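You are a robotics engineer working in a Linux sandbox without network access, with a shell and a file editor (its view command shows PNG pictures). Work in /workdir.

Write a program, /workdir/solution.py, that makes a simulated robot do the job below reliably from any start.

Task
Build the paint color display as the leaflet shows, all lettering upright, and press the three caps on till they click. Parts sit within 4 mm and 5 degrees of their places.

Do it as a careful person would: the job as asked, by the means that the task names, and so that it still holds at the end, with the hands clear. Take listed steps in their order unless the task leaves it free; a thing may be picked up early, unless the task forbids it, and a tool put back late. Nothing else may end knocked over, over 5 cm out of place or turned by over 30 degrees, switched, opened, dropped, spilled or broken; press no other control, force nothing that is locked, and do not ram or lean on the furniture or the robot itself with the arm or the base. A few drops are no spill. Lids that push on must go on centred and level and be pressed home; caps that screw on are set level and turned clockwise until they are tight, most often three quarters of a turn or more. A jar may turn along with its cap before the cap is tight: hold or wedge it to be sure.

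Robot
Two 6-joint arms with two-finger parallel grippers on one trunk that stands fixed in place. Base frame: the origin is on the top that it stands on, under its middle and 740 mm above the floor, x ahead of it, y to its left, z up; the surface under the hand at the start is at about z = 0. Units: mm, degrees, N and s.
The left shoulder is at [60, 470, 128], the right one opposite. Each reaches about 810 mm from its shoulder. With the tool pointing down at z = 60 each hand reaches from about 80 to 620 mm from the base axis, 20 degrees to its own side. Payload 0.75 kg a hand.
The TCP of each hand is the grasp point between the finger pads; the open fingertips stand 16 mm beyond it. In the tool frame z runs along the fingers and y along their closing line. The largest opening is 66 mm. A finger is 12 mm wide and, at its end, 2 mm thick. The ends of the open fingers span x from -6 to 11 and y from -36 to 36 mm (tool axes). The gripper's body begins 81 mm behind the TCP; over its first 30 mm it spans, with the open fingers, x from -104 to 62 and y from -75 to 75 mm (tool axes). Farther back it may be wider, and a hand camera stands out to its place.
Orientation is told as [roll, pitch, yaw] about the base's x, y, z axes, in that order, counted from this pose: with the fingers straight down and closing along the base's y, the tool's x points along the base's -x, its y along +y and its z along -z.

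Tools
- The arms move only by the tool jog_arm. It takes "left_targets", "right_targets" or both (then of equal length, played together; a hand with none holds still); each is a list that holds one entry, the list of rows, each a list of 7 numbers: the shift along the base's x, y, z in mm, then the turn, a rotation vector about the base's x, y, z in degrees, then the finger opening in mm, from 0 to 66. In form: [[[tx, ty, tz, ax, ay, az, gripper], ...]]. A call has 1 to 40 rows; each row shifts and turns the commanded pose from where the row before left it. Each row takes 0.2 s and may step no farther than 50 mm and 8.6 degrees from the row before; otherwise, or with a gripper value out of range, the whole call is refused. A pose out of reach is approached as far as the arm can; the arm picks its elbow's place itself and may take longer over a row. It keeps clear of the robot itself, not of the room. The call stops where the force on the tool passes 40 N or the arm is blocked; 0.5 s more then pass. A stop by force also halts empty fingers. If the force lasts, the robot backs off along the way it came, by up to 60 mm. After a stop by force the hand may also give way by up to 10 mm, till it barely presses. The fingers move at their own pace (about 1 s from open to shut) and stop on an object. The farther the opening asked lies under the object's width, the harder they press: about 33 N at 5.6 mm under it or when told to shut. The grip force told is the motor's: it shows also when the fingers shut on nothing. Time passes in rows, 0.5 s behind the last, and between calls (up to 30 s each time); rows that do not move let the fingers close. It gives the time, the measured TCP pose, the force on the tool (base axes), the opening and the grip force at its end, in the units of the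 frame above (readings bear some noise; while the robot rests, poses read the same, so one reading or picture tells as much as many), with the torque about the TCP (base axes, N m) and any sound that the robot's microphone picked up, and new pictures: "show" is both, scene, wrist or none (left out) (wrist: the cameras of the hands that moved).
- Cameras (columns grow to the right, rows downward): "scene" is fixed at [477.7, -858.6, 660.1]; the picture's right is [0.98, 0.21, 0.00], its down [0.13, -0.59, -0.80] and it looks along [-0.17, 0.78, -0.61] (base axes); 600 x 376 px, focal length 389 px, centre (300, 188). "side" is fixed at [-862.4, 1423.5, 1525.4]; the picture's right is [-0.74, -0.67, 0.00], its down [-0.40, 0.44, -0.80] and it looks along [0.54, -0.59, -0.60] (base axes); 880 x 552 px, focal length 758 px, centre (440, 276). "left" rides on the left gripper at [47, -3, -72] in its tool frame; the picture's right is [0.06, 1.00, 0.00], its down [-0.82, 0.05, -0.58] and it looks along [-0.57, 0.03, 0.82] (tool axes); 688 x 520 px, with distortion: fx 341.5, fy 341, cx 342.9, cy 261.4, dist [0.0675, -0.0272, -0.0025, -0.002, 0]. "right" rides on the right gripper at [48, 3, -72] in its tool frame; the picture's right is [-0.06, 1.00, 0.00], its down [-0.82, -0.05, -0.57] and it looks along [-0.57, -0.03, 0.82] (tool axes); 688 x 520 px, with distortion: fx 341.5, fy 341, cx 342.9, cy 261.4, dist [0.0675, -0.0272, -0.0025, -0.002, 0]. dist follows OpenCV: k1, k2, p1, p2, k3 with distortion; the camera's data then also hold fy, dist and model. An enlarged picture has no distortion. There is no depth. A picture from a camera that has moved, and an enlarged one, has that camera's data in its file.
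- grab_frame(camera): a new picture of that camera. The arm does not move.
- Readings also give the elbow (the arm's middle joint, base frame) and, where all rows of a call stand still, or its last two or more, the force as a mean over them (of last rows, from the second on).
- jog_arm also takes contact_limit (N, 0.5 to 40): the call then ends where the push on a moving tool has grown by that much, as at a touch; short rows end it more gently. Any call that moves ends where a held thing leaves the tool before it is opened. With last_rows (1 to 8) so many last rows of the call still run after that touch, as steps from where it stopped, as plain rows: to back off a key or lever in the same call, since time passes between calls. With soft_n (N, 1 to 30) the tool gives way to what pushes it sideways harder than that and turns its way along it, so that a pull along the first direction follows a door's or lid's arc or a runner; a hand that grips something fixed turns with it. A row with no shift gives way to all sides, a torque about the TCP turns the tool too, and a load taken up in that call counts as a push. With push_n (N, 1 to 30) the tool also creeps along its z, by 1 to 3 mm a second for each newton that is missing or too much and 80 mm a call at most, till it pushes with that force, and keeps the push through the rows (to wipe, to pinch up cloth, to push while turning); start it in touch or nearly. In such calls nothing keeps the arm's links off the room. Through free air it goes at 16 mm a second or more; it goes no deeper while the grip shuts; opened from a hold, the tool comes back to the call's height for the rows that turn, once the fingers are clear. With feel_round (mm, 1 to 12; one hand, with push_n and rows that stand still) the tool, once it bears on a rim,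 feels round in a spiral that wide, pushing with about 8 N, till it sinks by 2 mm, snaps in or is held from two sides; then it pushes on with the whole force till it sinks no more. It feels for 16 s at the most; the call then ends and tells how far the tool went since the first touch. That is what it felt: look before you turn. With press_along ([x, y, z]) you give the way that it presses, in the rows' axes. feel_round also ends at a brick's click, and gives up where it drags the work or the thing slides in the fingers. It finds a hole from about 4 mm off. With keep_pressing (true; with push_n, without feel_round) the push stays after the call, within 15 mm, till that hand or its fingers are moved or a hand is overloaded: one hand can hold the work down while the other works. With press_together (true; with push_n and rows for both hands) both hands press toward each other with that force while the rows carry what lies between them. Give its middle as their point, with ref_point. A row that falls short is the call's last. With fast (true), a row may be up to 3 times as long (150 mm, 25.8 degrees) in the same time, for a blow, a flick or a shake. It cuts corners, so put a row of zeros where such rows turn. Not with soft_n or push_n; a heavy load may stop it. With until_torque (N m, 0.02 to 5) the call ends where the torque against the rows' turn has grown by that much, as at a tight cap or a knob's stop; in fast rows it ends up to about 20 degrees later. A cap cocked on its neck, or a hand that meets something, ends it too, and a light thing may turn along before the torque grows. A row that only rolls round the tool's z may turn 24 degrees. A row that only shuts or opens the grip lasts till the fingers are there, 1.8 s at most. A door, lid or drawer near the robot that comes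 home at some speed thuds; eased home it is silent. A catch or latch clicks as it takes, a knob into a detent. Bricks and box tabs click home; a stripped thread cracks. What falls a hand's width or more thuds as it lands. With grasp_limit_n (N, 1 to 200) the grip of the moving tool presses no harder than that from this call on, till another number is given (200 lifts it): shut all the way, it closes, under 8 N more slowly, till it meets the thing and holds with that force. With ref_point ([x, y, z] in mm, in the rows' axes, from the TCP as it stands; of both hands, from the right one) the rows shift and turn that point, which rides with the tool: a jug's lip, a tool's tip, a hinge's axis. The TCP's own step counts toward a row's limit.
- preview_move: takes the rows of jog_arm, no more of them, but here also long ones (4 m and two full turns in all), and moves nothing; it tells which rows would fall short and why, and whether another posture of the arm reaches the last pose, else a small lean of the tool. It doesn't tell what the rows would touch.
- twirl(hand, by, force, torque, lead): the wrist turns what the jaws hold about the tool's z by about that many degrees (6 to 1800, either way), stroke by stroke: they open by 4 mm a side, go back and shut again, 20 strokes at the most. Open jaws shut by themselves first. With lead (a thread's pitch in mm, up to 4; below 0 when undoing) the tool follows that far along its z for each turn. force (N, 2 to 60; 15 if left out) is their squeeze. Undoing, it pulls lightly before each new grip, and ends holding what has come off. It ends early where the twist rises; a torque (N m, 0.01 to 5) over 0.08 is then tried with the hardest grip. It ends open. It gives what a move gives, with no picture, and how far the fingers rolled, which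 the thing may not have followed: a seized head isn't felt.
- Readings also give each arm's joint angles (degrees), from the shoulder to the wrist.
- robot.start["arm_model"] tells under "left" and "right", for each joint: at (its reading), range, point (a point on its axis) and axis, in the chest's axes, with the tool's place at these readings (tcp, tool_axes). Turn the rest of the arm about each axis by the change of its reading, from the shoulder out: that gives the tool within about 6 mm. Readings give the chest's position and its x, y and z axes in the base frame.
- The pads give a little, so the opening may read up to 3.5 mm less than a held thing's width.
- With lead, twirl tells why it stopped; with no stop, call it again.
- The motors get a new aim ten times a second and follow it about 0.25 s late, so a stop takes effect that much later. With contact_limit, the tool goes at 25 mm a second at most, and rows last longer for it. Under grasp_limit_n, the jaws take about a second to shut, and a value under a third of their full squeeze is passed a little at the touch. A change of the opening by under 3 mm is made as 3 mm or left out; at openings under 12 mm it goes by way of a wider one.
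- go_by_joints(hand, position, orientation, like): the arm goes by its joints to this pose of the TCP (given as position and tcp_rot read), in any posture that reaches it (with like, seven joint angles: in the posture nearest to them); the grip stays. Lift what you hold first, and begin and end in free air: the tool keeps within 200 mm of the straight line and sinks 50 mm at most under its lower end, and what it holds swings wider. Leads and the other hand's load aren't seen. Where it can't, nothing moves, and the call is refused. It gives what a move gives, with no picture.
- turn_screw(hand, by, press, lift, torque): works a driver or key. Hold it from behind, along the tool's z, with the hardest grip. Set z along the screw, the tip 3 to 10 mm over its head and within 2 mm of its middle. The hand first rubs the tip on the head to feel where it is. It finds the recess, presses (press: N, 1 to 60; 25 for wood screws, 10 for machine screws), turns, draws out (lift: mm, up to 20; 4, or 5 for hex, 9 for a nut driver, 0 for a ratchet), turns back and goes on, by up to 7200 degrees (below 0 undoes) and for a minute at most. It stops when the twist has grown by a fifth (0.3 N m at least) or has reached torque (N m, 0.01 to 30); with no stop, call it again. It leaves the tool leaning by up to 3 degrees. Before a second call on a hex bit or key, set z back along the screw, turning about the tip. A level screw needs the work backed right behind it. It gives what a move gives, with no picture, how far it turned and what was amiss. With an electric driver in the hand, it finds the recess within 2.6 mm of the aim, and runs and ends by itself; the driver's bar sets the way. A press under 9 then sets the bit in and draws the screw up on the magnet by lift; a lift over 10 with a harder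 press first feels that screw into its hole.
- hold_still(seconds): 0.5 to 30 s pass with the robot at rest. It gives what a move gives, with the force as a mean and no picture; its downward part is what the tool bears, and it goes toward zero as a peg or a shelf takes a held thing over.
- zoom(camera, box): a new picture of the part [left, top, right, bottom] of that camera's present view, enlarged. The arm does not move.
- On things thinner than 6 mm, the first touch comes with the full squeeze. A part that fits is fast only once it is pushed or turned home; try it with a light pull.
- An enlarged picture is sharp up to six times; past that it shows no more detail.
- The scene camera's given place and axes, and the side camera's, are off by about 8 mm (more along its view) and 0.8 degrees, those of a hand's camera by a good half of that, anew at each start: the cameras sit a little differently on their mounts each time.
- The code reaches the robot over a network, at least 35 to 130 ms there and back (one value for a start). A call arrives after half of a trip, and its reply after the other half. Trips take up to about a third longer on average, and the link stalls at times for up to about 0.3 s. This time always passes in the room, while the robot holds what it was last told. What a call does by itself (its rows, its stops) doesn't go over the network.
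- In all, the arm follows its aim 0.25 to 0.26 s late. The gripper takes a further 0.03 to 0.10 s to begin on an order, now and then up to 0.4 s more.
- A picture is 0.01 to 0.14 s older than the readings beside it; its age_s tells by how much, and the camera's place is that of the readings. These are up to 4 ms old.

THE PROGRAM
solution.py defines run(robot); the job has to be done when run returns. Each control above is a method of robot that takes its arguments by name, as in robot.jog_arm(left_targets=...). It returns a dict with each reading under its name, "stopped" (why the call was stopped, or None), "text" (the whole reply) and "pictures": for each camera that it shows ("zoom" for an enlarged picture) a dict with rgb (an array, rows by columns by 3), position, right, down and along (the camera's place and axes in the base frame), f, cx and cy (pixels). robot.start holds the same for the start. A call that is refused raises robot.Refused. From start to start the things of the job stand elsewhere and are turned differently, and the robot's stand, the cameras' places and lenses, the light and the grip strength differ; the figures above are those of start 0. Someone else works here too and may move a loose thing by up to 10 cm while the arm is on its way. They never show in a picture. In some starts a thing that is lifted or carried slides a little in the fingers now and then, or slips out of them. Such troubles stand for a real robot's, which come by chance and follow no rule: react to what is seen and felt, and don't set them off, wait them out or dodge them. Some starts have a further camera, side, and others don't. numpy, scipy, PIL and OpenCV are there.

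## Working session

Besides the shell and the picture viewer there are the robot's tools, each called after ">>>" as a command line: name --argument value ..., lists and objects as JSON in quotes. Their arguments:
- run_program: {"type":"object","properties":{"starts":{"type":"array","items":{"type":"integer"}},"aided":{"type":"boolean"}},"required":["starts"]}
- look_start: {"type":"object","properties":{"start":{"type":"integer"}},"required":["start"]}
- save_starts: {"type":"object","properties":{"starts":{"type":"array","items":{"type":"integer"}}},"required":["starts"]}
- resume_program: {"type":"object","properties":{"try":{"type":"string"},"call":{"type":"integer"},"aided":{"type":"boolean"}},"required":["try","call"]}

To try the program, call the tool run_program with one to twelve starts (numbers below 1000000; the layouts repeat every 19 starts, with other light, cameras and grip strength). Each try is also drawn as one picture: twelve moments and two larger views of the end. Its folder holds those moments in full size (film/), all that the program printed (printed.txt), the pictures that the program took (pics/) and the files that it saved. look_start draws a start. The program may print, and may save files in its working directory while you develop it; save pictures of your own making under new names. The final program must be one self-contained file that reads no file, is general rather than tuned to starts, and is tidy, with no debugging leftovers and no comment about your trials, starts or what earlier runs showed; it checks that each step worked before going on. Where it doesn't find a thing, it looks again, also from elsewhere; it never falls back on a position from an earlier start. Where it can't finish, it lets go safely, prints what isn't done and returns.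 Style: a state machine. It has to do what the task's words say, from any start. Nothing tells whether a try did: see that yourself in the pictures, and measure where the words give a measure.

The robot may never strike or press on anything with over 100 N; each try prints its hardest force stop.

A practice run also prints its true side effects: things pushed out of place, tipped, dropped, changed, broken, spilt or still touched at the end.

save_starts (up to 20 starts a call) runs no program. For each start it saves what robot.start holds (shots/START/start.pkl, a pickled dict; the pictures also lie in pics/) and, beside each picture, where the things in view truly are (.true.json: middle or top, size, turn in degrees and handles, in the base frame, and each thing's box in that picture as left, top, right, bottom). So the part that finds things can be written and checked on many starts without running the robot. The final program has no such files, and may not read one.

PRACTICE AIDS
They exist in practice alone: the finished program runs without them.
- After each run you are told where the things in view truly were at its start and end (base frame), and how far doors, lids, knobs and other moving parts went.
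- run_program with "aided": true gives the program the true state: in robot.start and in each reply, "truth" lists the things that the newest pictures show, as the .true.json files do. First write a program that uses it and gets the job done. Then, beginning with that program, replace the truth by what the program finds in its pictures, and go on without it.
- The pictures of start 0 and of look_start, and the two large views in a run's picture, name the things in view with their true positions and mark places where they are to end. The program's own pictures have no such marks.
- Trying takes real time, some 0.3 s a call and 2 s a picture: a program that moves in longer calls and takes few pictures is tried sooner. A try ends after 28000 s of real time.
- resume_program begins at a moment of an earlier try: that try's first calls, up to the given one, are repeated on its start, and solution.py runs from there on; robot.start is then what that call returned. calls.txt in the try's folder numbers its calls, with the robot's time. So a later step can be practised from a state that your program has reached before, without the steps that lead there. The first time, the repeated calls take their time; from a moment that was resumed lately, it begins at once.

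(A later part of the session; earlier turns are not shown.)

>>> run_program --starts '[570019,570039,570059,570099,570119,570139,570159,570179,570199,570219]' --aided true

```text
start 570019: the program ran to its end; ended at 1613 s after 796 calls; force stops 0; side effects: none; picture: runs/053_start570019/film.png
truly, at the start (base frame, mm): display plinth middle [399.0, -45.0, 17.0], turned -80.0 degrees; title sign middle [535.0, -391.0, 16.0], turned 105.0 degrees; top rail middle [233.0, -18.0, 6.0], turned 78.0 degrees; grooved post middle [471.0, -296.0, 93.0], turned -97.0 degrees; grooved post middle [464.0, -361.0, 93.0], turned -97.0 degrees; grooved post middle [456.0, -427.0, 93.0], turned -97.0 degrees; red sample slat middle [84.0, 204.0, 16.0], turned -2.0 degrees; orange sample slat middle [182.0, 173.0, 16.0], turned -126.0 degrees; yellow sample slat middle [414.0, 137.0, 16.0], turned -165.0 degrees; white sample slat middle [254.0, 347.0, 16.0], turned 79.0 degrees; black sample slat middle [459.0, 426.0, 16.0], turned -176.0 degrees; blue sample slat middle [376.0, 216.0, 22.0], turned -90.0 degrees; green sample slat middle [163.0, 343.0, 16.0], turned 54.0 degrees; pink sample slat middle [534.0, 303.0, 16.0], turned -18.0 degrees; china post cap middle [111.0, 0.0, 12.0], turned 74.0 degrees; china post cap middle [316.0, -253.0, 12.0], turned -147.0 degrees
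truly, at the end (base frame, mm): display plinth middle [399.0, -45.0, 17.0], turned -80.0 degrees; title sign middle [368.0, -50.0, 38.0], turned 100.0 degrees; top rail middle [412.0, -42.0, 170.0], turned 100.0 degrees; grooved post middle [413.0, -42.0, 99.0], turned -80.0 degrees; grooved post middle [430.0, -141.0, 99.0], turned -80.0 degrees; grooved post middle [396.0, 56.0, 99.0], turned -80.0 degrees; red sample slat middle [404.0, 8.0, 50.0], turned 100.0 degrees; orange sample slat middle [404.0, 7.0, 82.0], turned -80.0 degrees; yellow sample slat middle [404.0, 8.0, 114.0], turned -80.0 degrees; white sample slat middle [404.0, 7.0, 146.0], turned -80.0 degrees; black sample slat middle [421.0, -92.0, 50.0], turned 100.0 degrees; blue sample slat middle [421.0, -92.0, 82.0], turned -80.0 degrees; green sample slat middle [421.0, -91.0, 114.0], turned -80.0 degrees; pink sample slat middle [421.0, -91.0, 146.0], turned -80.0 degrees; china post cap middle [396.0, 56.0, 188.0], turned 150.0 degrees; china post cap middle [413.0, -42.0, 188.0], turned 25.0 degrees

start 570039: the program ran to its end; ended at 1712 s after 822 calls; force stops 0; side effects: none; picture: runs/053_start570039/film.png
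truly, at the start (base frame, mm): display plinth middle [379.0, -48.0, 17.0], turned -90.0 degrees; title sign middle [182.0, -195.0, 16.0], turned -35.0 degrees; top rail middle [240.0, -30.0, 6.0], turned -90.0 degrees; grooved post middle [371.0, -272.0, 93.0], turned -82.0 degrees; grooved post middle [380.0, -337.0, 93.0], turned -82.0 degrees; grooved post middle [388.0, -403.0, 93.0], turned -82.0 degrees; red sample slat middle [575.0, 229.0, 16.0], turned 69.0 degrees; orange sample slat middle [276.0, 114.0, 16.0], turned -177.0 degrees; yellow sample slat middle [541.0, 411.0, 16.0], turned 136.0 degrees; white sample slat middle [503.0, 272.0, 16.0], turned 115.0 degrees; black sample slat middle [268.0, 426.0, 16.0], turned 162.0 degrees; blue sample slat middle [172.0, 80.0, 16.0], turned -48.0 degrees; green sample slat middle [334.0, 324.0, 22.0], turned -90.0 degrees; pink sample slat middle [117.0, 253.0, 16.0], turned 83.0 degrees; china post cap middle [478.0, -92.0, 12.0], turned -43.0 degrees; china post cap middle [173.0, -37.0, 12.0], turned 165.0 degrees
truly, at the end (base frame, mm): display plinth middle [379.0, -47.0, 17.0], turned -90.0 degrees; title sign middle [347.0, -47.0, 38.0], turned 90.0 degrees; top rail middle [392.0, -47.0, 170.0], turned -90.0 degrees; grooved post middle [392.0, -147.0, 99.0], turned -90.0 degrees; grooved post middle [393.0, -47.0, 99.0], turned 90.0 degrees; grooved post middle [393.0, 53.0, 99.0], turned -90.0 degrees; red sample slat middle [393.0, 3.0, 50.0], turned 90.0 degrees; orange sample slat middle [393.0, 2.0, 82.0], turned 90.0 degrees; yellow sample slat middle [393.0, 2.0, 114.0], turned 90.0 degrees; white sample slat middle [393.0, 2.0, 146.0], turned 90.0 degrees; black sample slat middle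 [393.0, -98.0, 50.0], turned 90.0 degrees; blue sample slat middle [393.0, -97.0, 82.0], turned -90.0 degrees; green sample slat middle [393.0, -97.0, 114.0], turned 90.0 degrees; pink sample slat middle [393.0, -97.0, 146.0], turned -90.0 degrees; china post cap middle [392.0, -147.0, 188.0], turned 175.0 degrees; china post cap middle [393.0, 53.0, 188.0], turned 56.0 degrees

start 570059: the program ran to its end; ended at 1767 s after 914 calls; force stops 0; side effects: none; picture: runs/053_start570059/film.png
truly, at the start (base frame, mm): display plinth middle [356.0, 14.0, 17.0], turned -101.0 degrees; title sign middle [209.0, -229.0, 16.0], turned 143.0 degrees; top rail middle [242.0, 30.0, 6.0], turned -90.0 degrees; grooved post middle [444.0, -260.0, 93.0], turned -98.0 degrees; grooved post middle [435.0, -325.0, 93.0], turned -98.0 degrees; grooved post middle [426.0, -391.0, 93.0], turned -98.0 degrees; red sample slat middle [334.0, 266.0, 22.0], turned -90.0 degrees; orange sample slat middle [188.0, 201.0, 16.0], turned 103.0 degrees; yellow sample slat middle [559.0, 295.0, 16.0], turned 24.0 degrees; white sample slat middle [115.0, 284.0, 16.0], turned 12.0 degrees; black sample slat middle [487.0, 481.0, 16.0], turned 1.0 degrees; blue sample slat middle [491.0, 168.0, 16.0], turned 99.0 degrees; green sample slat middle [334.0, 374.0, 22.0], turned -90.0 degrees; pink sample slat middle [165.0, 31.0, 16.0], turned -105.0 degrees; china post cap middle [403.0, -160.0, 12.0], turned 132.0 degrees; china post cap middle [187.0, -130.0, 12.0], turned -57.0 degrees
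truly, at the end (base frame, mm): display plinth middle [356.0, 14.0, 17.0], turned -101.0 degrees; title sign middle [324.0, 20.0, 38.0], turned -101.0 degrees; top rail middle [370.0, 12.0, 170.0], turned -100.0 degrees; grooved post middle [370.0, 11.0, 99.0], turned -100.0 degrees; grooved post middle [351.0, -87.0, 99.0], turned -101.0 degrees; grooved post middle [388.0, 110.0, 99.0], turned -101.0 degrees; red sample slat middle [379.0, 61.0, 50.0], turned 79.0 degrees; orange sample slat middle [379.0, 62.0, 82.0], turned -100.0 degrees; yellow sample slat middle [379.0, 61.0, 114.0], turned -101.0 degrees; white sample slat middle [379.0, 61.0, 146.0], turned 79.0 degrees; black sample slat middle [361.0, -38.0, 50.0], turned -100.0 degrees; blue sample slat middle [361.0, -37.0, 82.0], turned 80.0 degrees; green sample slat middle [361.0, -37.0, 114.0], turned 79.0 degrees; pink sample slat middle [361.0, -37.0, 146.0], turned -100.0 degrees; china post cap middle [370.0, 11.0, 188.0], turned 137.0 degrees; china post cap middle [388.0, 110.0, 188.0], turned -86.0 degrees

start 570099: the program ran to its end; ended at 1742 s after 863 calls; force stops 0; side effects: none; picture: runs/053_start570099/film.png
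truly, at the start (base frame, mm): display plinth middle [355.0, -30.0, 17.0], turned -90.0 degrees; title sign middle [344.0, -451.0, 16.0], turned 81.0 degrees; top rail middle [466.0, -84.0, 6.0], turned 91.0 degrees; grooved post middle [302.0, -229.0, 93.0], turned -70.0 degrees; grooved post middle [325.0, -291.0, 93.0], turned -70.0 degrees; grooved post middle [347.0, -353.0, 93.0], turned -70.0 degrees; red sample slat middle [533.0, 313.0, 16.0], turned -14.0 degrees; orange sample slat middle [325.0, 443.0, 16.0], turned -177.0 degrees; yellow sample slat middle [483.0, 199.0, 16.0], turned -66.0 degrees; white sample slat middle [233.0, 65.0, 16.0], turned 11.0 degrees; black sample slat middle [467.0, 95.0, 16.0], turned -50.0 degrees; blue sample slat middle [195.0, 260.0, 16.0], turned -95.0 degrees; green sample slat middle [80.0, 294.0, 16.0], turned -125.0 degrees; pink sample slat middle [176.0, 149.0, 16.0], turned -90.0 degrees; china post cap middle [207.0, -63.0, 12.0], turned 117.0 degrees; china post cap middle [543.0, -406.0, 12.0], turned -114.0 degrees
truly, at the end (base frame, mm): display plinth middle [355.0, -30.0, 17.0], turned -90.0 degrees; title sign middle [323.0, -30.0, 38.0], turned 90.0 degrees; top rail middle [369.0, -30.0, 170.0], turned 90.0 degrees; grooved post middle [369.0, -30.0, 99.0], turned -90.0 degrees; grooved post middle [369.0, -130.0, 99.0], turned -90.0 degrees; grooved post middle [369.0, 70.0, 99.0], turned -90.0 degrees; red sample slat middle [369.0, 20.0, 50.0], turned -90.0 degrees; orange sample slat middle [369.0, 20.0, 82.0], turned -90.0 degrees; yellow sample slat middle [370.0, 20.0, 114.0], turned -90.0 degrees; white sample slat middle [370.0, 21.0, 146.0], turned -90.0 degrees; black sample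 slat middle [369.0, -80.0, 50.0], turned -90.0 degrees; blue sample slat middle [369.0, -79.0, 82.0], turned 90.0 degrees; green sample slat middle [369.0, -80.0, 114.0], turned 90.0 degrees; pink sample slat middle [369.0, -80.0, 146.0], turned -90.0 degrees; china post cap middle [369.0, 70.0, 188.0], turned -120.0 degrees; china post cap middle [369.0, -30.0, 188.0], turned 3.0 degrees

start 570119: the program ran to its end; ended at 1757 s after 851 calls; force stops 0; side effects: none; picture: runs/053_start570119/film.png
truly, at the start (base frame, mm): display plinth middle [398.0, -163.0, 17.0], turned -88.0 degrees; title sign middle [174.0, -246.0, 12.0], turned 102.0 degrees; top rail middle [175.0, -189.0, 6.0], turned 139.0 degrees; grooved post middle [485.0, -357.0, 93.0], turned -96.0 degrees; grooved post middle [478.0, -423.0, 93.0], turned -96.0 degrees; grooved post middle [471.0, -488.0, 93.0], turned -96.0 degrees; red sample slat middle [326.0, 336.0, 16.0], turned -106.0 degrees; orange sample slat middle [486.0, 145.0, 16.0], turned -131.0 degrees; yellow sample slat middle [205.0, -64.0, 16.0], turned -16.0 degrees; white sample slat middle [292.0, 224.0, 22.0], turned -90.0 degrees; black sample slat middle [456.0, 21.0, 16.0], turned 164.0 degrees; blue sample slat middle [141.0, 45.0, 16.0], turned 140.0 degrees; green sample slat middle [235.0, 52.0, 16.0], turned -103.0 degrees; pink sample slat middle [141.0, 130.0, 16.0], turned 134.0 degrees; china post cap middle [443.0, -564.0, 12.0], turned -169.0 degrees; china post cap middle [249.0, -325.0, 12.0], turned 94.0 degrees
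truly, at the end (base frame, mm): display plinth middle [401.0, -162.0, 17.0], turned -87.0 degrees; title sign middle [370.0, -164.0, 38.0], turned 93.0 degrees; top rail middle [415.0, -161.0, 170.0], turned -87.0 degrees; grooved post middle [411.0, -61.0, 99.0], turned 93.0 degrees; grooved post middle [415.0, -161.0, 99.0], turned -87.0 degrees; grooved post middle [420.0, -261.0, 99.0], turned -87.0 degrees; red sample slat middle [413.0, -110.0, 50.0], turned 93.0 degrees; orange sample slat middle [413.0, -110.0, 82.0], turned -87.0 degrees; yellow sample slat middle [413.0, -111.0, 114.0], turned -87.0 degrees; white sample slat middle [413.0, -110.0, 146.0], turned -87.0 degrees; black sample slat middle [418.0, -210.0, 50.0], turned -88.0 degrees; blue sample slat middle [418.0, -211.0, 82.0], turned -87.0 degrees; green sample slat middle [418.0, -210.0, 114.0], turned -87.0 degrees; pink sample slat middle [418.0, -210.0, 146.0], turned 93.0 degrees; china post cap middle [415.0, -161.0, 188.0], turned -97.0 degrees; china post cap middle [420.0, -261.0, 188.0], turned 139.0 degrees

start 570139: the program ran to its end; ended at 1641 s after 824 calls; force stops 0; side effects: none; picture: runs/053_start570139/film.png
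truly, at the start (base frame, mm): display plinth middle [390.0, -74.0, 17.0], turned -91.0 degrees; title sign middle [225.0, -69.0, 28.0], turned 15.0 degrees; top rail middle [198.0, -36.0, 6.0], turned -66.0 degrees; grooved post middle [456.0, -276.0, 93.0], turned -91.0 degrees; grooved post middle [454.0, -342.0, 93.0], turned -91.0 degrees; grooved post middle [453.0, -408.0, 93.0], turned -91.0 degrees; red sample slat middle [480.0, 199.0, 16.0], turned 70.0 degrees; orange sample slat middle [365.0, 428.0, 16.0], turned 100.0 degrees; yellow sample slat middle [492.0, 314.0, 16.0], turned -75.0 degrees; white sample slat middle [214.0, 131.0, 16.0], turned -14.0 degrees; black sample slat middle [488.0, 431.0, 16.0], turned -141.0 degrees; blue sample slat middle [109.0, 173.0, 16.0], turned -47.0 degrees; green sample slat middle [387.0, 112.0, 16.0], turned -24.0 degrees; pink sample slat middle [204.0, 350.0, 16.0], turned 80.0 degrees; china post cap middle [636.0, -331.0, 12.0], turned 18.0 degrees; china post cap middle [112.0, -189.0, 12.0], turned 97.0 degrees
truly, at the end (base frame, mm): display plinth middle [390.0, -74.0, 17.0], turned -91.0 degrees; title sign middle [358.0, -72.0, 38.0], turned 89.0 degrees; top rail middle [404.0, -74.0, 170.0], turned 89.0 degrees; grooved post middle [404.0, -74.0, 99.0], turned -91.0 degrees; grooved post middle [402.0, -174.0, 99.0], turned -91.0 degrees; grooved post middle [406.0, 26.0, 99.0], turned -92.0 degrees; red sample slat middle [405.0, -24.0, 50.0], turned 89.0 degrees; orange sample slat middle [405.0, -25.0, 82.0], turned -91.0 degrees; yellow sample slat middle [405.0, -25.0, 114.0], turned -91.0 degrees; white sample slat middle [405.0, -25.0, 146.0], turned 89.0 degrees; black sample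 slat middle [402.0, -124.0, 50.0], turned -91.0 degrees; blue sample slat middle [403.0, -124.0, 82.0], turned -91.0 degrees; green sample slat middle [403.0, -124.0, 114.0], turned 89.0 degrees; pink sample slat middle [403.0, -124.0, 146.0], turned -91.0 degrees; china post cap middle [402.0, -174.0, 188.0], turned -25.0 degrees; china post cap middle [406.0, 26.0, 188.0], turned 169.0 degrees

start 570159: the program ran to its end; ended at 1771 s after 854 calls; force stops 0; side effects: none; picture: runs/053_start570159/film.png
truly, at the start (base frame, mm): display plinth middle [298.0, -50.0, 17.0], turned -91.0 degrees; title sign middle [126.0, -273.0, 16.0], turned -49.0 degrees; top rail middle [206.0, -53.0, 6.0], turned -86.0 degrees; grooved post middle [429.0, -345.0, 93.0], turned -97.0 degrees; grooved post middle [421.0, -410.0, 93.0], turned -97.0 degrees; grooved post middle [413.0, -476.0, 93.0], turned -97.0 degrees; red sample slat middle [117.0, -133.0, 16.0], turned -10.0 degrees; orange sample slat middle [490.0, 186.0, 16.0], turned 173.0 degrees; yellow sample slat middle [420.0, 123.0, 16.0], turned -92.0 degrees; white sample slat middle [453.0, 348.0, 16.0], turned 123.0 degrees; black sample slat middle [400.0, -52.0, 16.0], turned -92.0 degrees; blue sample slat middle [219.0, 392.0, 16.0], turned 134.0 degrees; green sample slat middle [416.0, 235.0, 16.0], turned 89.0 degrees; pink sample slat middle [39.0, 302.0, 16.0], turned -22.0 degrees; china post cap middle [90.0, -78.0, 12.0], turned 140.0 degrees; china post cap middle [387.0, -166.0, 12.0], turned 149.0 degrees
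truly, at the end (base frame, mm): display plinth middle [298.0, -50.0, 17.0], turned -91.0 degrees; title sign middle [266.0, -49.0, 38.0], turned 89.0 degrees; top rail middle [312.0, -50.0, 170.0], turned 89.0 degrees; grooved post middle [312.0, -50.0, 99.0], turned -91.0 degrees; grooved post middle [313.0, 50.0, 99.0], turned -91.0 degrees; grooved post middle [311.0, -150.0, 99.0], turned -91.0 degrees; red sample slat middle [312.0, 0.0, 50.0], turned -91.0 degrees; orange sample slat middle [313.0, -1.0, 82.0], turned 89.0 degrees; yellow sample slat middle [313.0, -1.0, 114.0], turned -91.0 degrees; white sample slat middle [313.0, -1.0, 146.0], turned 89.0 degrees; black sample slat middle [311.0, -101.0, 50.0], turned -91.0 degrees; blue sample slat middle [312.0, -100.0, 82.0], turned -91.0 degrees; green sample slat middle [312.0, -100.0, 114.0], turned 89.0 degrees; pink sample slat middle [312.0, -100.0, 146.0], turned 89.0 degrees; china post cap middle [313.0, 50.0, 188.0], turned -46.0 degrees; china post cap middle [311.0, -150.0, 188.0], turned -165.0 degrees

start 570179: the program ran to its end; ended at 1699 s after 877 calls; force stops 0; side effects: none; picture: runs/053_start570179/film.png
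truly, at the start (base frame, mm): display plinth middle [432.0, 62.0, 17.0], turned -81.0 degrees; title sign middle [458.0, -109.0, 16.0], turned -7.0 degrees; top rail middle [180.0, 254.0, 6.0], turned -120.0 degrees; grooved post middle [414.0, -193.0, 93.0], turned -82.0 degrees; grooved post middle [422.0, -259.0, 93.0], turned -82.0 degrees; grooved post middle [431.0, -324.0, 93.0], turned -82.0 degrees; red sample slat middle [241.0, 16.0, 16.0], turned 143.0 degrees; orange sample slat middle [350.0, 519.0, 16.0], turned 9.0 degrees; yellow sample slat middle [472.0, 303.0, 16.0], turned 68.0 degrees; white sample slat middle [292.0, 424.0, 22.0], turned -90.0 degrees; black sample slat middle [418.0, 424.0, 22.0], turned -90.0 degrees; blue sample slat middle [208.0, 458.0, 16.0], turned -85.0 degrees; green sample slat middle [497.0, 418.0, 16.0], turned -92.0 degrees; pink sample slat middle [292.0, 316.0, 22.0], turned -90.0 degrees; china post cap middle [310.0, -23.0, 12.0], turned -171.0 degrees; china post cap middle [305.0, -385.0, 12.0], turned -56.0 degrees
truly, at the end (base frame, mm): display plinth middle [432.0, 62.0, 17.0], turned -81.0 degrees; title sign middle [401.0, 57.0, 38.0], turned 99.0 degrees; top rail middle [446.0, 64.0, 170.0], turned 99.0 degrees; grooved post middle [430.0, 163.0, 99.0], turned -81.0 degrees; grooved post middle [462.0, -35.0, 99.0], turned -80.0 degrees; grooved post middle [446.0, 64.0, 99.0], turned -80.0 degrees; red sample slat middle [438.0, 113.0, 50.0], turned 100.0 degrees; orange sample slat middle [438.0, 113.0, 82.0], turned 100.0 degrees; yellow sample slat middle [438.0, 114.0, 114.0], turned 99.0 degrees; white sample slat middle [438.0, 114.0, 146.0], turned 99.0 degrees; black sample slat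 middle [454.0, 15.0, 50.0], turned -81.0 degrees; blue sample slat middle [454.0, 16.0, 82.0], turned 99.0 degrees; green sample slat middle [454.0, 15.0, 114.0], turned 100.0 degrees; pink sample slat middle [454.0, 15.0, 146.0], turned 100.0 degrees; china post cap middle [430.0, 163.0, 188.0], turned -143.0 degrees; china post cap middle [462.0, -35.0, 188.0], turned 96.0 degrees

start 570199: the program ran to its end; ended at 1869 s after 977 calls; force stops 0; side effects: none; picture: runs/053_start570199/film.png
truly, at the start (base frame, mm): display plinth middle [257.0, -11.0, 17.0], turned -92.0 degrees; title sign middle [68.0, -245.0, 16.0], turned 103.0 degrees; top rail middle [137.0, -115.0, 6.0], turned 91.0 degrees; grooved post middle [332.0, -216.0, 93.0], turned -70.0 degrees; grooved post middle [355.0, -278.0, 93.0], turned -70.0 degrees; grooved post middle [377.0, -340.0, 93.0], turned -70.0 degrees; red sample slat middle [560.0, 208.0, 16.0], turned -144.0 degrees; orange sample slat middle [263.0, 315.0, 22.0], turned -87.0 degrees; yellow sample slat middle [372.0, 9.0, 16.0], turned -68.0 degrees; white sample slat middle [106.0, 63.0, 16.0], turned -132.0 degrees; black sample slat middle [65.0, 173.0, 16.0], turned 86.0 degrees; blue sample slat middle [291.0, 416.0, 16.0], turned 153.0 degrees; green sample slat middle [386.0, 186.0, 16.0], turned -135.0 degrees; pink sample slat middle [396.0, 342.0, 16.0], turned -52.0 degrees; china post cap middle [471.0, -440.0, 12.0], turned 27.0 degrees; china post cap middle [93.0, -339.0, 12.0], turned 154.0 degrees
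truly, at the end (base frame, mm): display plinth middle [257.0, -11.0, 17.0], turned -92.0 degrees; title sign middle [225.0, -9.0, 38.0], turned -92.0 degrees; top rail middle [271.0, -11.0, 170.0], turned 88.0 degrees; grooved post middle [275.0, 89.0, 99.0], turned 88.0 degrees; grooved post middle [271.0, -11.0, 99.0], turned 88.0 degrees; grooved post middle [268.0, -111.0, 99.0], turned -92.0 degrees; red sample slat middle [273.0, 39.0, 50.0], turned 88.0 degrees; orange sample slat middle [273.0, 38.0, 82.0], turned 88.0 degrees; yellow sample slat middle [273.0, 39.0, 114.0], turned -92.0 degrees; white sample slat middle [273.0, 39.0, 146.0], turned -93.0 degrees; black sample slat middle [270.0, -61.0, 50.0], turned 88.0 degrees; blue sample slat middle [270.0, -61.0, 82.0], turned -92.0 degrees; green sample slat middle [270.0, -61.0, 114.0], turned -92.0 degrees; pink sample slat middle [270.0, -61.0, 146.0], turned 88.0 degrees; china post cap middle [275.0, 89.0, 188.0], turned 15.0 degrees; china post cap middle [268.0, -111.0, 188.0], turned -149.0 degrees

start 570219: the program ran to its end; ended at 1786 s after 900 calls; force stops 0; side effects: none; picture: runs/053_start570219/film.png
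truly, at the start (base frame, mm): display plinth middle [380.0, -118.0, 17.0], turned -95.0 degrees; title sign middle [209.0, -170.0, 16.0], turned -168.0 degrees; top rail middle [101.0, -118.0, 6.0], turned -86.0 degrees; grooved post middle [358.0, -313.0, 93.0], turned -98.0 degrees; grooved post middle [349.0, -379.0, 93.0], turned -98.0 degrees; grooved post middle [339.0, -444.0, 93.0], turned -98.0 degrees; red sample slat middle [244.0, -4.0, 16.0], turned 79.0 degrees; orange sample slat middle [560.0, 207.0, 16.0], turned -156.0 degrees; yellow sample slat middle [531.0, 142.0, 16.0], turned -25.0 degrees; white sample slat middle [131.0, 277.0, 16.0], turned -119.0 degrees; black sample slat middle [368.0, 274.0, 22.0], turned -90.0 degrees; blue sample slat middle [374.0, 89.0, 16.0], turned 1.0 degrees; green sample slat middle [428.0, 147.0, 16.0], turned 136.0 degrees; pink sample slat middle [103.0, 132.0, 16.0], turned 76.0 degrees; china post cap middle [214.0, -300.0, 12.0], turned 16.0 degrees; china post cap middle [421.0, -412.0, 12.0], turned 56.0 degrees
truly, at the end (base frame, mm): display plinth middle [380.0, -117.0, 17.0], turned -95.0 degrees; title sign middle [348.0, -115.0, 38.0], turned 85.0 degrees; top rail middle [394.0, -119.0, 170.0], turned 85.0 degrees; grooved post middle [394.0, -118.0, 99.0], turned -95.0 degrees; grooved post middle [402.0, -19.0, 99.0], turned -95.0 degrees; grooved post middle [386.0, -218.0, 99.0], turned -95.0 degrees; red sample slat middle [398.0, -69.0, 50.0], turned -95.0 degrees; orange sample slat middle [398.0, -68.0, 82.0], turned -95.0 degrees; yellow sample slat middle [398.0, -68.0, 114.0], turned -95.0 degrees; white sample slat middle [398.0, -68.0, 146.0], turned 85.0 degrees; black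 sample slat middle [390.0, -169.0, 50.0], turned 86.0 degrees; blue sample slat middle [390.0, -168.0, 82.0], turned 85.0 degrees; green sample slat middle [390.0, -168.0, 114.0], turned 86.0 degrees; pink sample slat middle [390.0, -168.0, 146.0], turned 85.0 degrees; china post cap middle [386.0, -218.0, 188.0], turned 134.0 degrees; china post cap middle [403.0, -19.0, 188.0], turned -101.0 degrees
```

```bash
cd /workdir; for r in runs/053_*; do echo == $r; grep -v '^ *$' $r/printed.txt | grep -E 'REFOUND|ACCORD|Trace|Error|STOPPED|STATE (restart|search|press|shove)|^[a-z]' | cut -c1-140; grep -c 'SIGHTS.*False' $r/printed.txt; done; cat dev/ends.py dev/tops.py
```

```text
== runs/053_start570019
[77 114s] ACCORD 0.77
[603 1191s] STOPPED stopped in row 12 (right hand): the held thing left the tool; the commanded pose is now the measured one
the right arm stopped: stopped in row 12 (right hand): the held thing left the tool; the commanded pose is now the measured one
the rail has slipped out
[603 1191s] STATE search 11 rail cpu 107
[608 1199s] REFOUND rail [232. -14.   6.] t0 nearest ('top rail', [233.0, -17.0, 6.0], 0)
the display is built
1
== runs/053_start570039
[73 99s] ACCORD 0.76
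[118 196s] STOPPED stopped in row 12 (right hand): the held thing left the tool; the commanded pose is now the measured one
the right arm stopped: stopped in row 12 (right hand): the held thing left the tool; the commanded pose is now the measured one
the post has slipped out
[118 196s] STATE search 1 post cpu 31
[123 202s] REFOUND post [ 375. -278.   85.] t1 nearest ('grooved post', [370.0, -269.0, 93.0], 0)
[126 217s] REFOUND post [ 374. -266.   88.] t0 nearest ('grooved post', [370.0, -268.0, 93.0], 0)
the display is built
6
== runs/053_start570059
[83 110s] ACCORD 0.67
the display is built
2
== runs/053_start570099
[85 113s] ACCORD 0.8
the fingers missed the cap
the display is built
5
== runs/053_start570119
[80 108s] ACCORD 0.8
the white has slid in the fingers
the display is built
8
== runs/053_start570139
[84 109s] ACCORD 0.79
the display is built
9
== runs/053_start570159
[79 108s] ACCORD 0.77
the right arm stopped: right hand out of reach, approached as far as the arm can
the display is built
4
== runs/053_start570179
[87 112s] ACCORD 0.72
the display is built
3
== runs/053_start570199
[88 117s] ACCORD 0.77
[246 442s] STOPPED stopped in row 9 (left hand): the held thing left the tool; the commanded pose is now the measured one
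the left arm stopped: stopped in row 9 (left hand): the held thing left the tool; the commanded pose is now the measured one
the red has slipped out
[246 442s] STATE search 3 red cpu 58
[252 449s] REFOUND red [560. 206.  17.] t3 nearest ('red sample slat', [560.0, 208.0, 16.0], 0)
the rail did not enter
the cap does not come into line
the display is built
5
== runs/053_start570219
[83 110s] ACCORD 0.78
the white is not home yet
[584 1138s] STATE press 9 white cpu 120
the display is built
3
"""python dev/ends.py RUN: end frames -> /tmp/e.png ; last zooms turned upright -> /tmp/z.png"""
import sys,glob,json,numpy as np
from PIL import Image,ImageDraw
rs=sorted(glob.glob(f'/workdir/runs/{sys.argv[1]}_start*')); n=len(rs); cols=3 if n<=9 else 4; rows=-(-n//cols)
E=Image.new('RGB',(cols*480,rows*400),'white'); Zm=Image.new('RGB',(cols*480,rows*440),'white')
for k,r in enumerate(rs):
    im=Image.open(sorted(glob.glob(r+'/film/*'))[-1]).convert('RGB').crop((220,110,520,360)).resize((480,400),Image.LANCZOS)
    ImageDraw.Draw(im).text((4,4),r.split('start')[1],fill='red'); E.paste(im,(480*(k%cols),400*(k//cols)))
    f=sorted(glob.glob(r+'/pics/*_zoom.png'),key=lambda f:int(f.split('/')[-1].split('_')[0]))[-1]; j=json.load(open(f[:-3]+'json')); j=j.get('camera',j) if isinstance(j.get('camera'),dict) else j
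    im=Image.open(f).convert('RGB'); ang=np.degrees(np.arctan2(j['right'][2],-j['down'][2]))
    im=im.rotate(ang,Image.BICUBIC,expand=True); im.thumbnail((480,440)); ImageDraw.Draw(im).text((4,4),r.split('start')[1],fill='red'); Zm.paste(im,(480*(k%cols),440*(k//cols)))
E.save('/tmp/e.png'); Zm.save('/tmp/z.png')
"""python dev/tops.py RUN start:x,y,yaw ... : best late views of the top rows and of the sign, upright -> /tmp/z.png"""
import sys,glob,json,numpy as np,cv2
from PIL import Image,ImageDraw
tiles=[]
for a in sys.argv[2:]:
    s,p=a.split(':'); x,y,yaw=map(float,p.split(',')); c,sn=np.cos(np.radians(yaw)),np.sin(np.radians(yaw)); ex,ey=np.array([c,sn,0]),np.array([-sn,c,0]); O=np.array([x,y,0])
    fs=sorted(glob.glob(f'/workdir/runs/{sys.argv[1]}_start{s}/pics/*.png'),key=lambda f:int(f.split('/')[-1].split('_')[0]))
    def best(fs,pts,colour):
        out=[]
        for f in fs:
            j=json.load(open(f[:-3]+'json')); im=Image.open(f); R=np.array([j['right'],j['down'],j['along']]); d=pts-np.array(j['position']); q=d@R.T
            if q[:,2].min()<30: continue
            F=j.get('f',j.get('fx')); u=q[:,:2]/q[:,2:]*F+[j['cx'],j['cy']]; ins=((u>0)&(u<im.size)).all(1).mean()
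            face=abs(d.mean(0)@ey)/np.linalg.norm(d.mean(0)); out.append((ins**3*face**2*min(F/q[:,2].mean(),2.2),f,j,u))
        return sorted(out,key=lambda e:-e[0])
    for name,sel,pts,k in (('top',fs[int(len(fs)*.72):],np.array([O+ex*u+ey*14+[0,0,z] for u in(-85,-30,30,85) for z in(50,114,150)]),2),('sign',fs[-9:],np.array([O+ex*u-ey*38+[0,0,z] for u in(-50,50) for z in(42,70)]),1)):
        for sc,f,j,u in best(sel,pts,None)[:k]:
            im=Image.open(f).convert('RGB'); lo,hi=np.maximum(u.min(0)-70,0),np.minimum(u.max(0)+70,im.size); im=im.crop((*lo,*hi))
            im=im.rotate(np.degrees(np.arctan2(j['right'][2],-j['down'][2])),Image.BICUBIC,expand=True); r=min(330/im.size[0],290/im.size[1]); im=im.resize((int(im.size[0]*r),int(im.size[1]*r)),Image.LANCZOS)
            ImageDraw.Draw(im).text((4,4),s+' '+f.split('/')[-1],fill='cyan'); tiles.append(im)
W=Image.new('RGB',(6*330,-(-len(tiles)//6)*290),'white')
for k,im in enumerate(tiles): W.paste(im,(330*(k%6),290*(k//6)))
W.save('/tmp/z.png')
```

```bash
cd /workdir; for r in runs/053_* runs/052_*; do echo -n "${r#runs/}: "; grep -E 'STATE hover|SIGHTS' $r/printed.txt | awk '/STATE hover/{n=$6} /SIGHTS/{ if ($0 ~ /False/) {s=$0; sub(/.*SIGHTS /,"",s); gsub(/True/,"1",s); gsub(/False/,"0",s); gsub(/[][, ]/,"",s); printf "%s:%s ", n, s}}'; echo; done; grep -v '^ *$' runs/053_start570199/printed.txt | grep -B14 -A3 -E 'did not enter|come into line' | grep -v ' pic' | cut -c1-170
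```

```text
053_start570019: post:011 
053_start570039: post:011 post:011 pink:110 cap:011 cap:011 sign:011 
053_start570059: white:0011 cap:011 
053_start570099: post:0111 red:011 white:0011 cap:011 cap:011 
053_start570119: post:011 red:011 orange:011 yellow:011 white:101 pink:011 cap:011 cap:011 
053_start570139: post:0111 post:011 post:011 black:011 green:011 rail:11110 cap:0111 cap:011 cap:011 
053_start570159: blue:011 green:011 pink:011 sign:0111 
053_start570179: white:110 cap:011 cap:0111 
053_start570199: post:01111 cap:011 cap:011 cap:011 cap:011 
053_start570219: yellow:011 cap:011 sign:101 
052_start494012: post:011 blue:011 green:110 white:10000 white:10000 white:10000 white:10001 pink:011 
052_start532014: orange:110 white:110 cap:011 cap:011 sign:110 
052_start551003: post:011 post:011 black:011 blue:011 green:011 cap:011 cap:011 sign:101 
[627 1194s] STATE hover 11 rail rail 0.0 Rx-5p19 seat  cpu 107
[646 1247s] SIGHTS [True, True, True, True, True]
[646 1247s] in hand [-1.16  0.08 -1.99] [ 0.28 -1.07 -0.34]
[673 1282s] aligned 0.29 h 10.0 sd [0.67 0.56 0.66]
[675 1283s] seen: depth 7.1 [ 2.34  1.95 -7.32  1.55  1.99 -6.83]
[675 1283s] 
the rail did not enter
[675 1283s] STATE recover 11 rail cpu 113
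--
[705 1332s] CHECK [-0.03  0.01  0.08  0.14 -0.27 -0.33]
[705 1332s] TRUTH plinth [257.0, -11.0, 17.0] -92.0 top[1,14,153]y0t0 grooved[-101,14,82]y0t0 grooved[0,14,82]y0t0 grooved[100,14,82]y0t0 red[-52,14,33]y0t0 orange[-51,14
[718 1361s] STATE hover 12 cap cap 0.5 Rx1p29 seat  cpu 118
[730 1396s] SIGHTS [False, True, True]
[730 1396s] in hand [-0.19 -0.03 -0.15] [-0.01  1.58  0.01]
[749 1421s] aligned 3.33 h 4.9 sd [0.84 0.86 1.09]
[749 1421s] 
the cap does not come into line
[749 1421s] STATE recover 12 cap cpu 121
```

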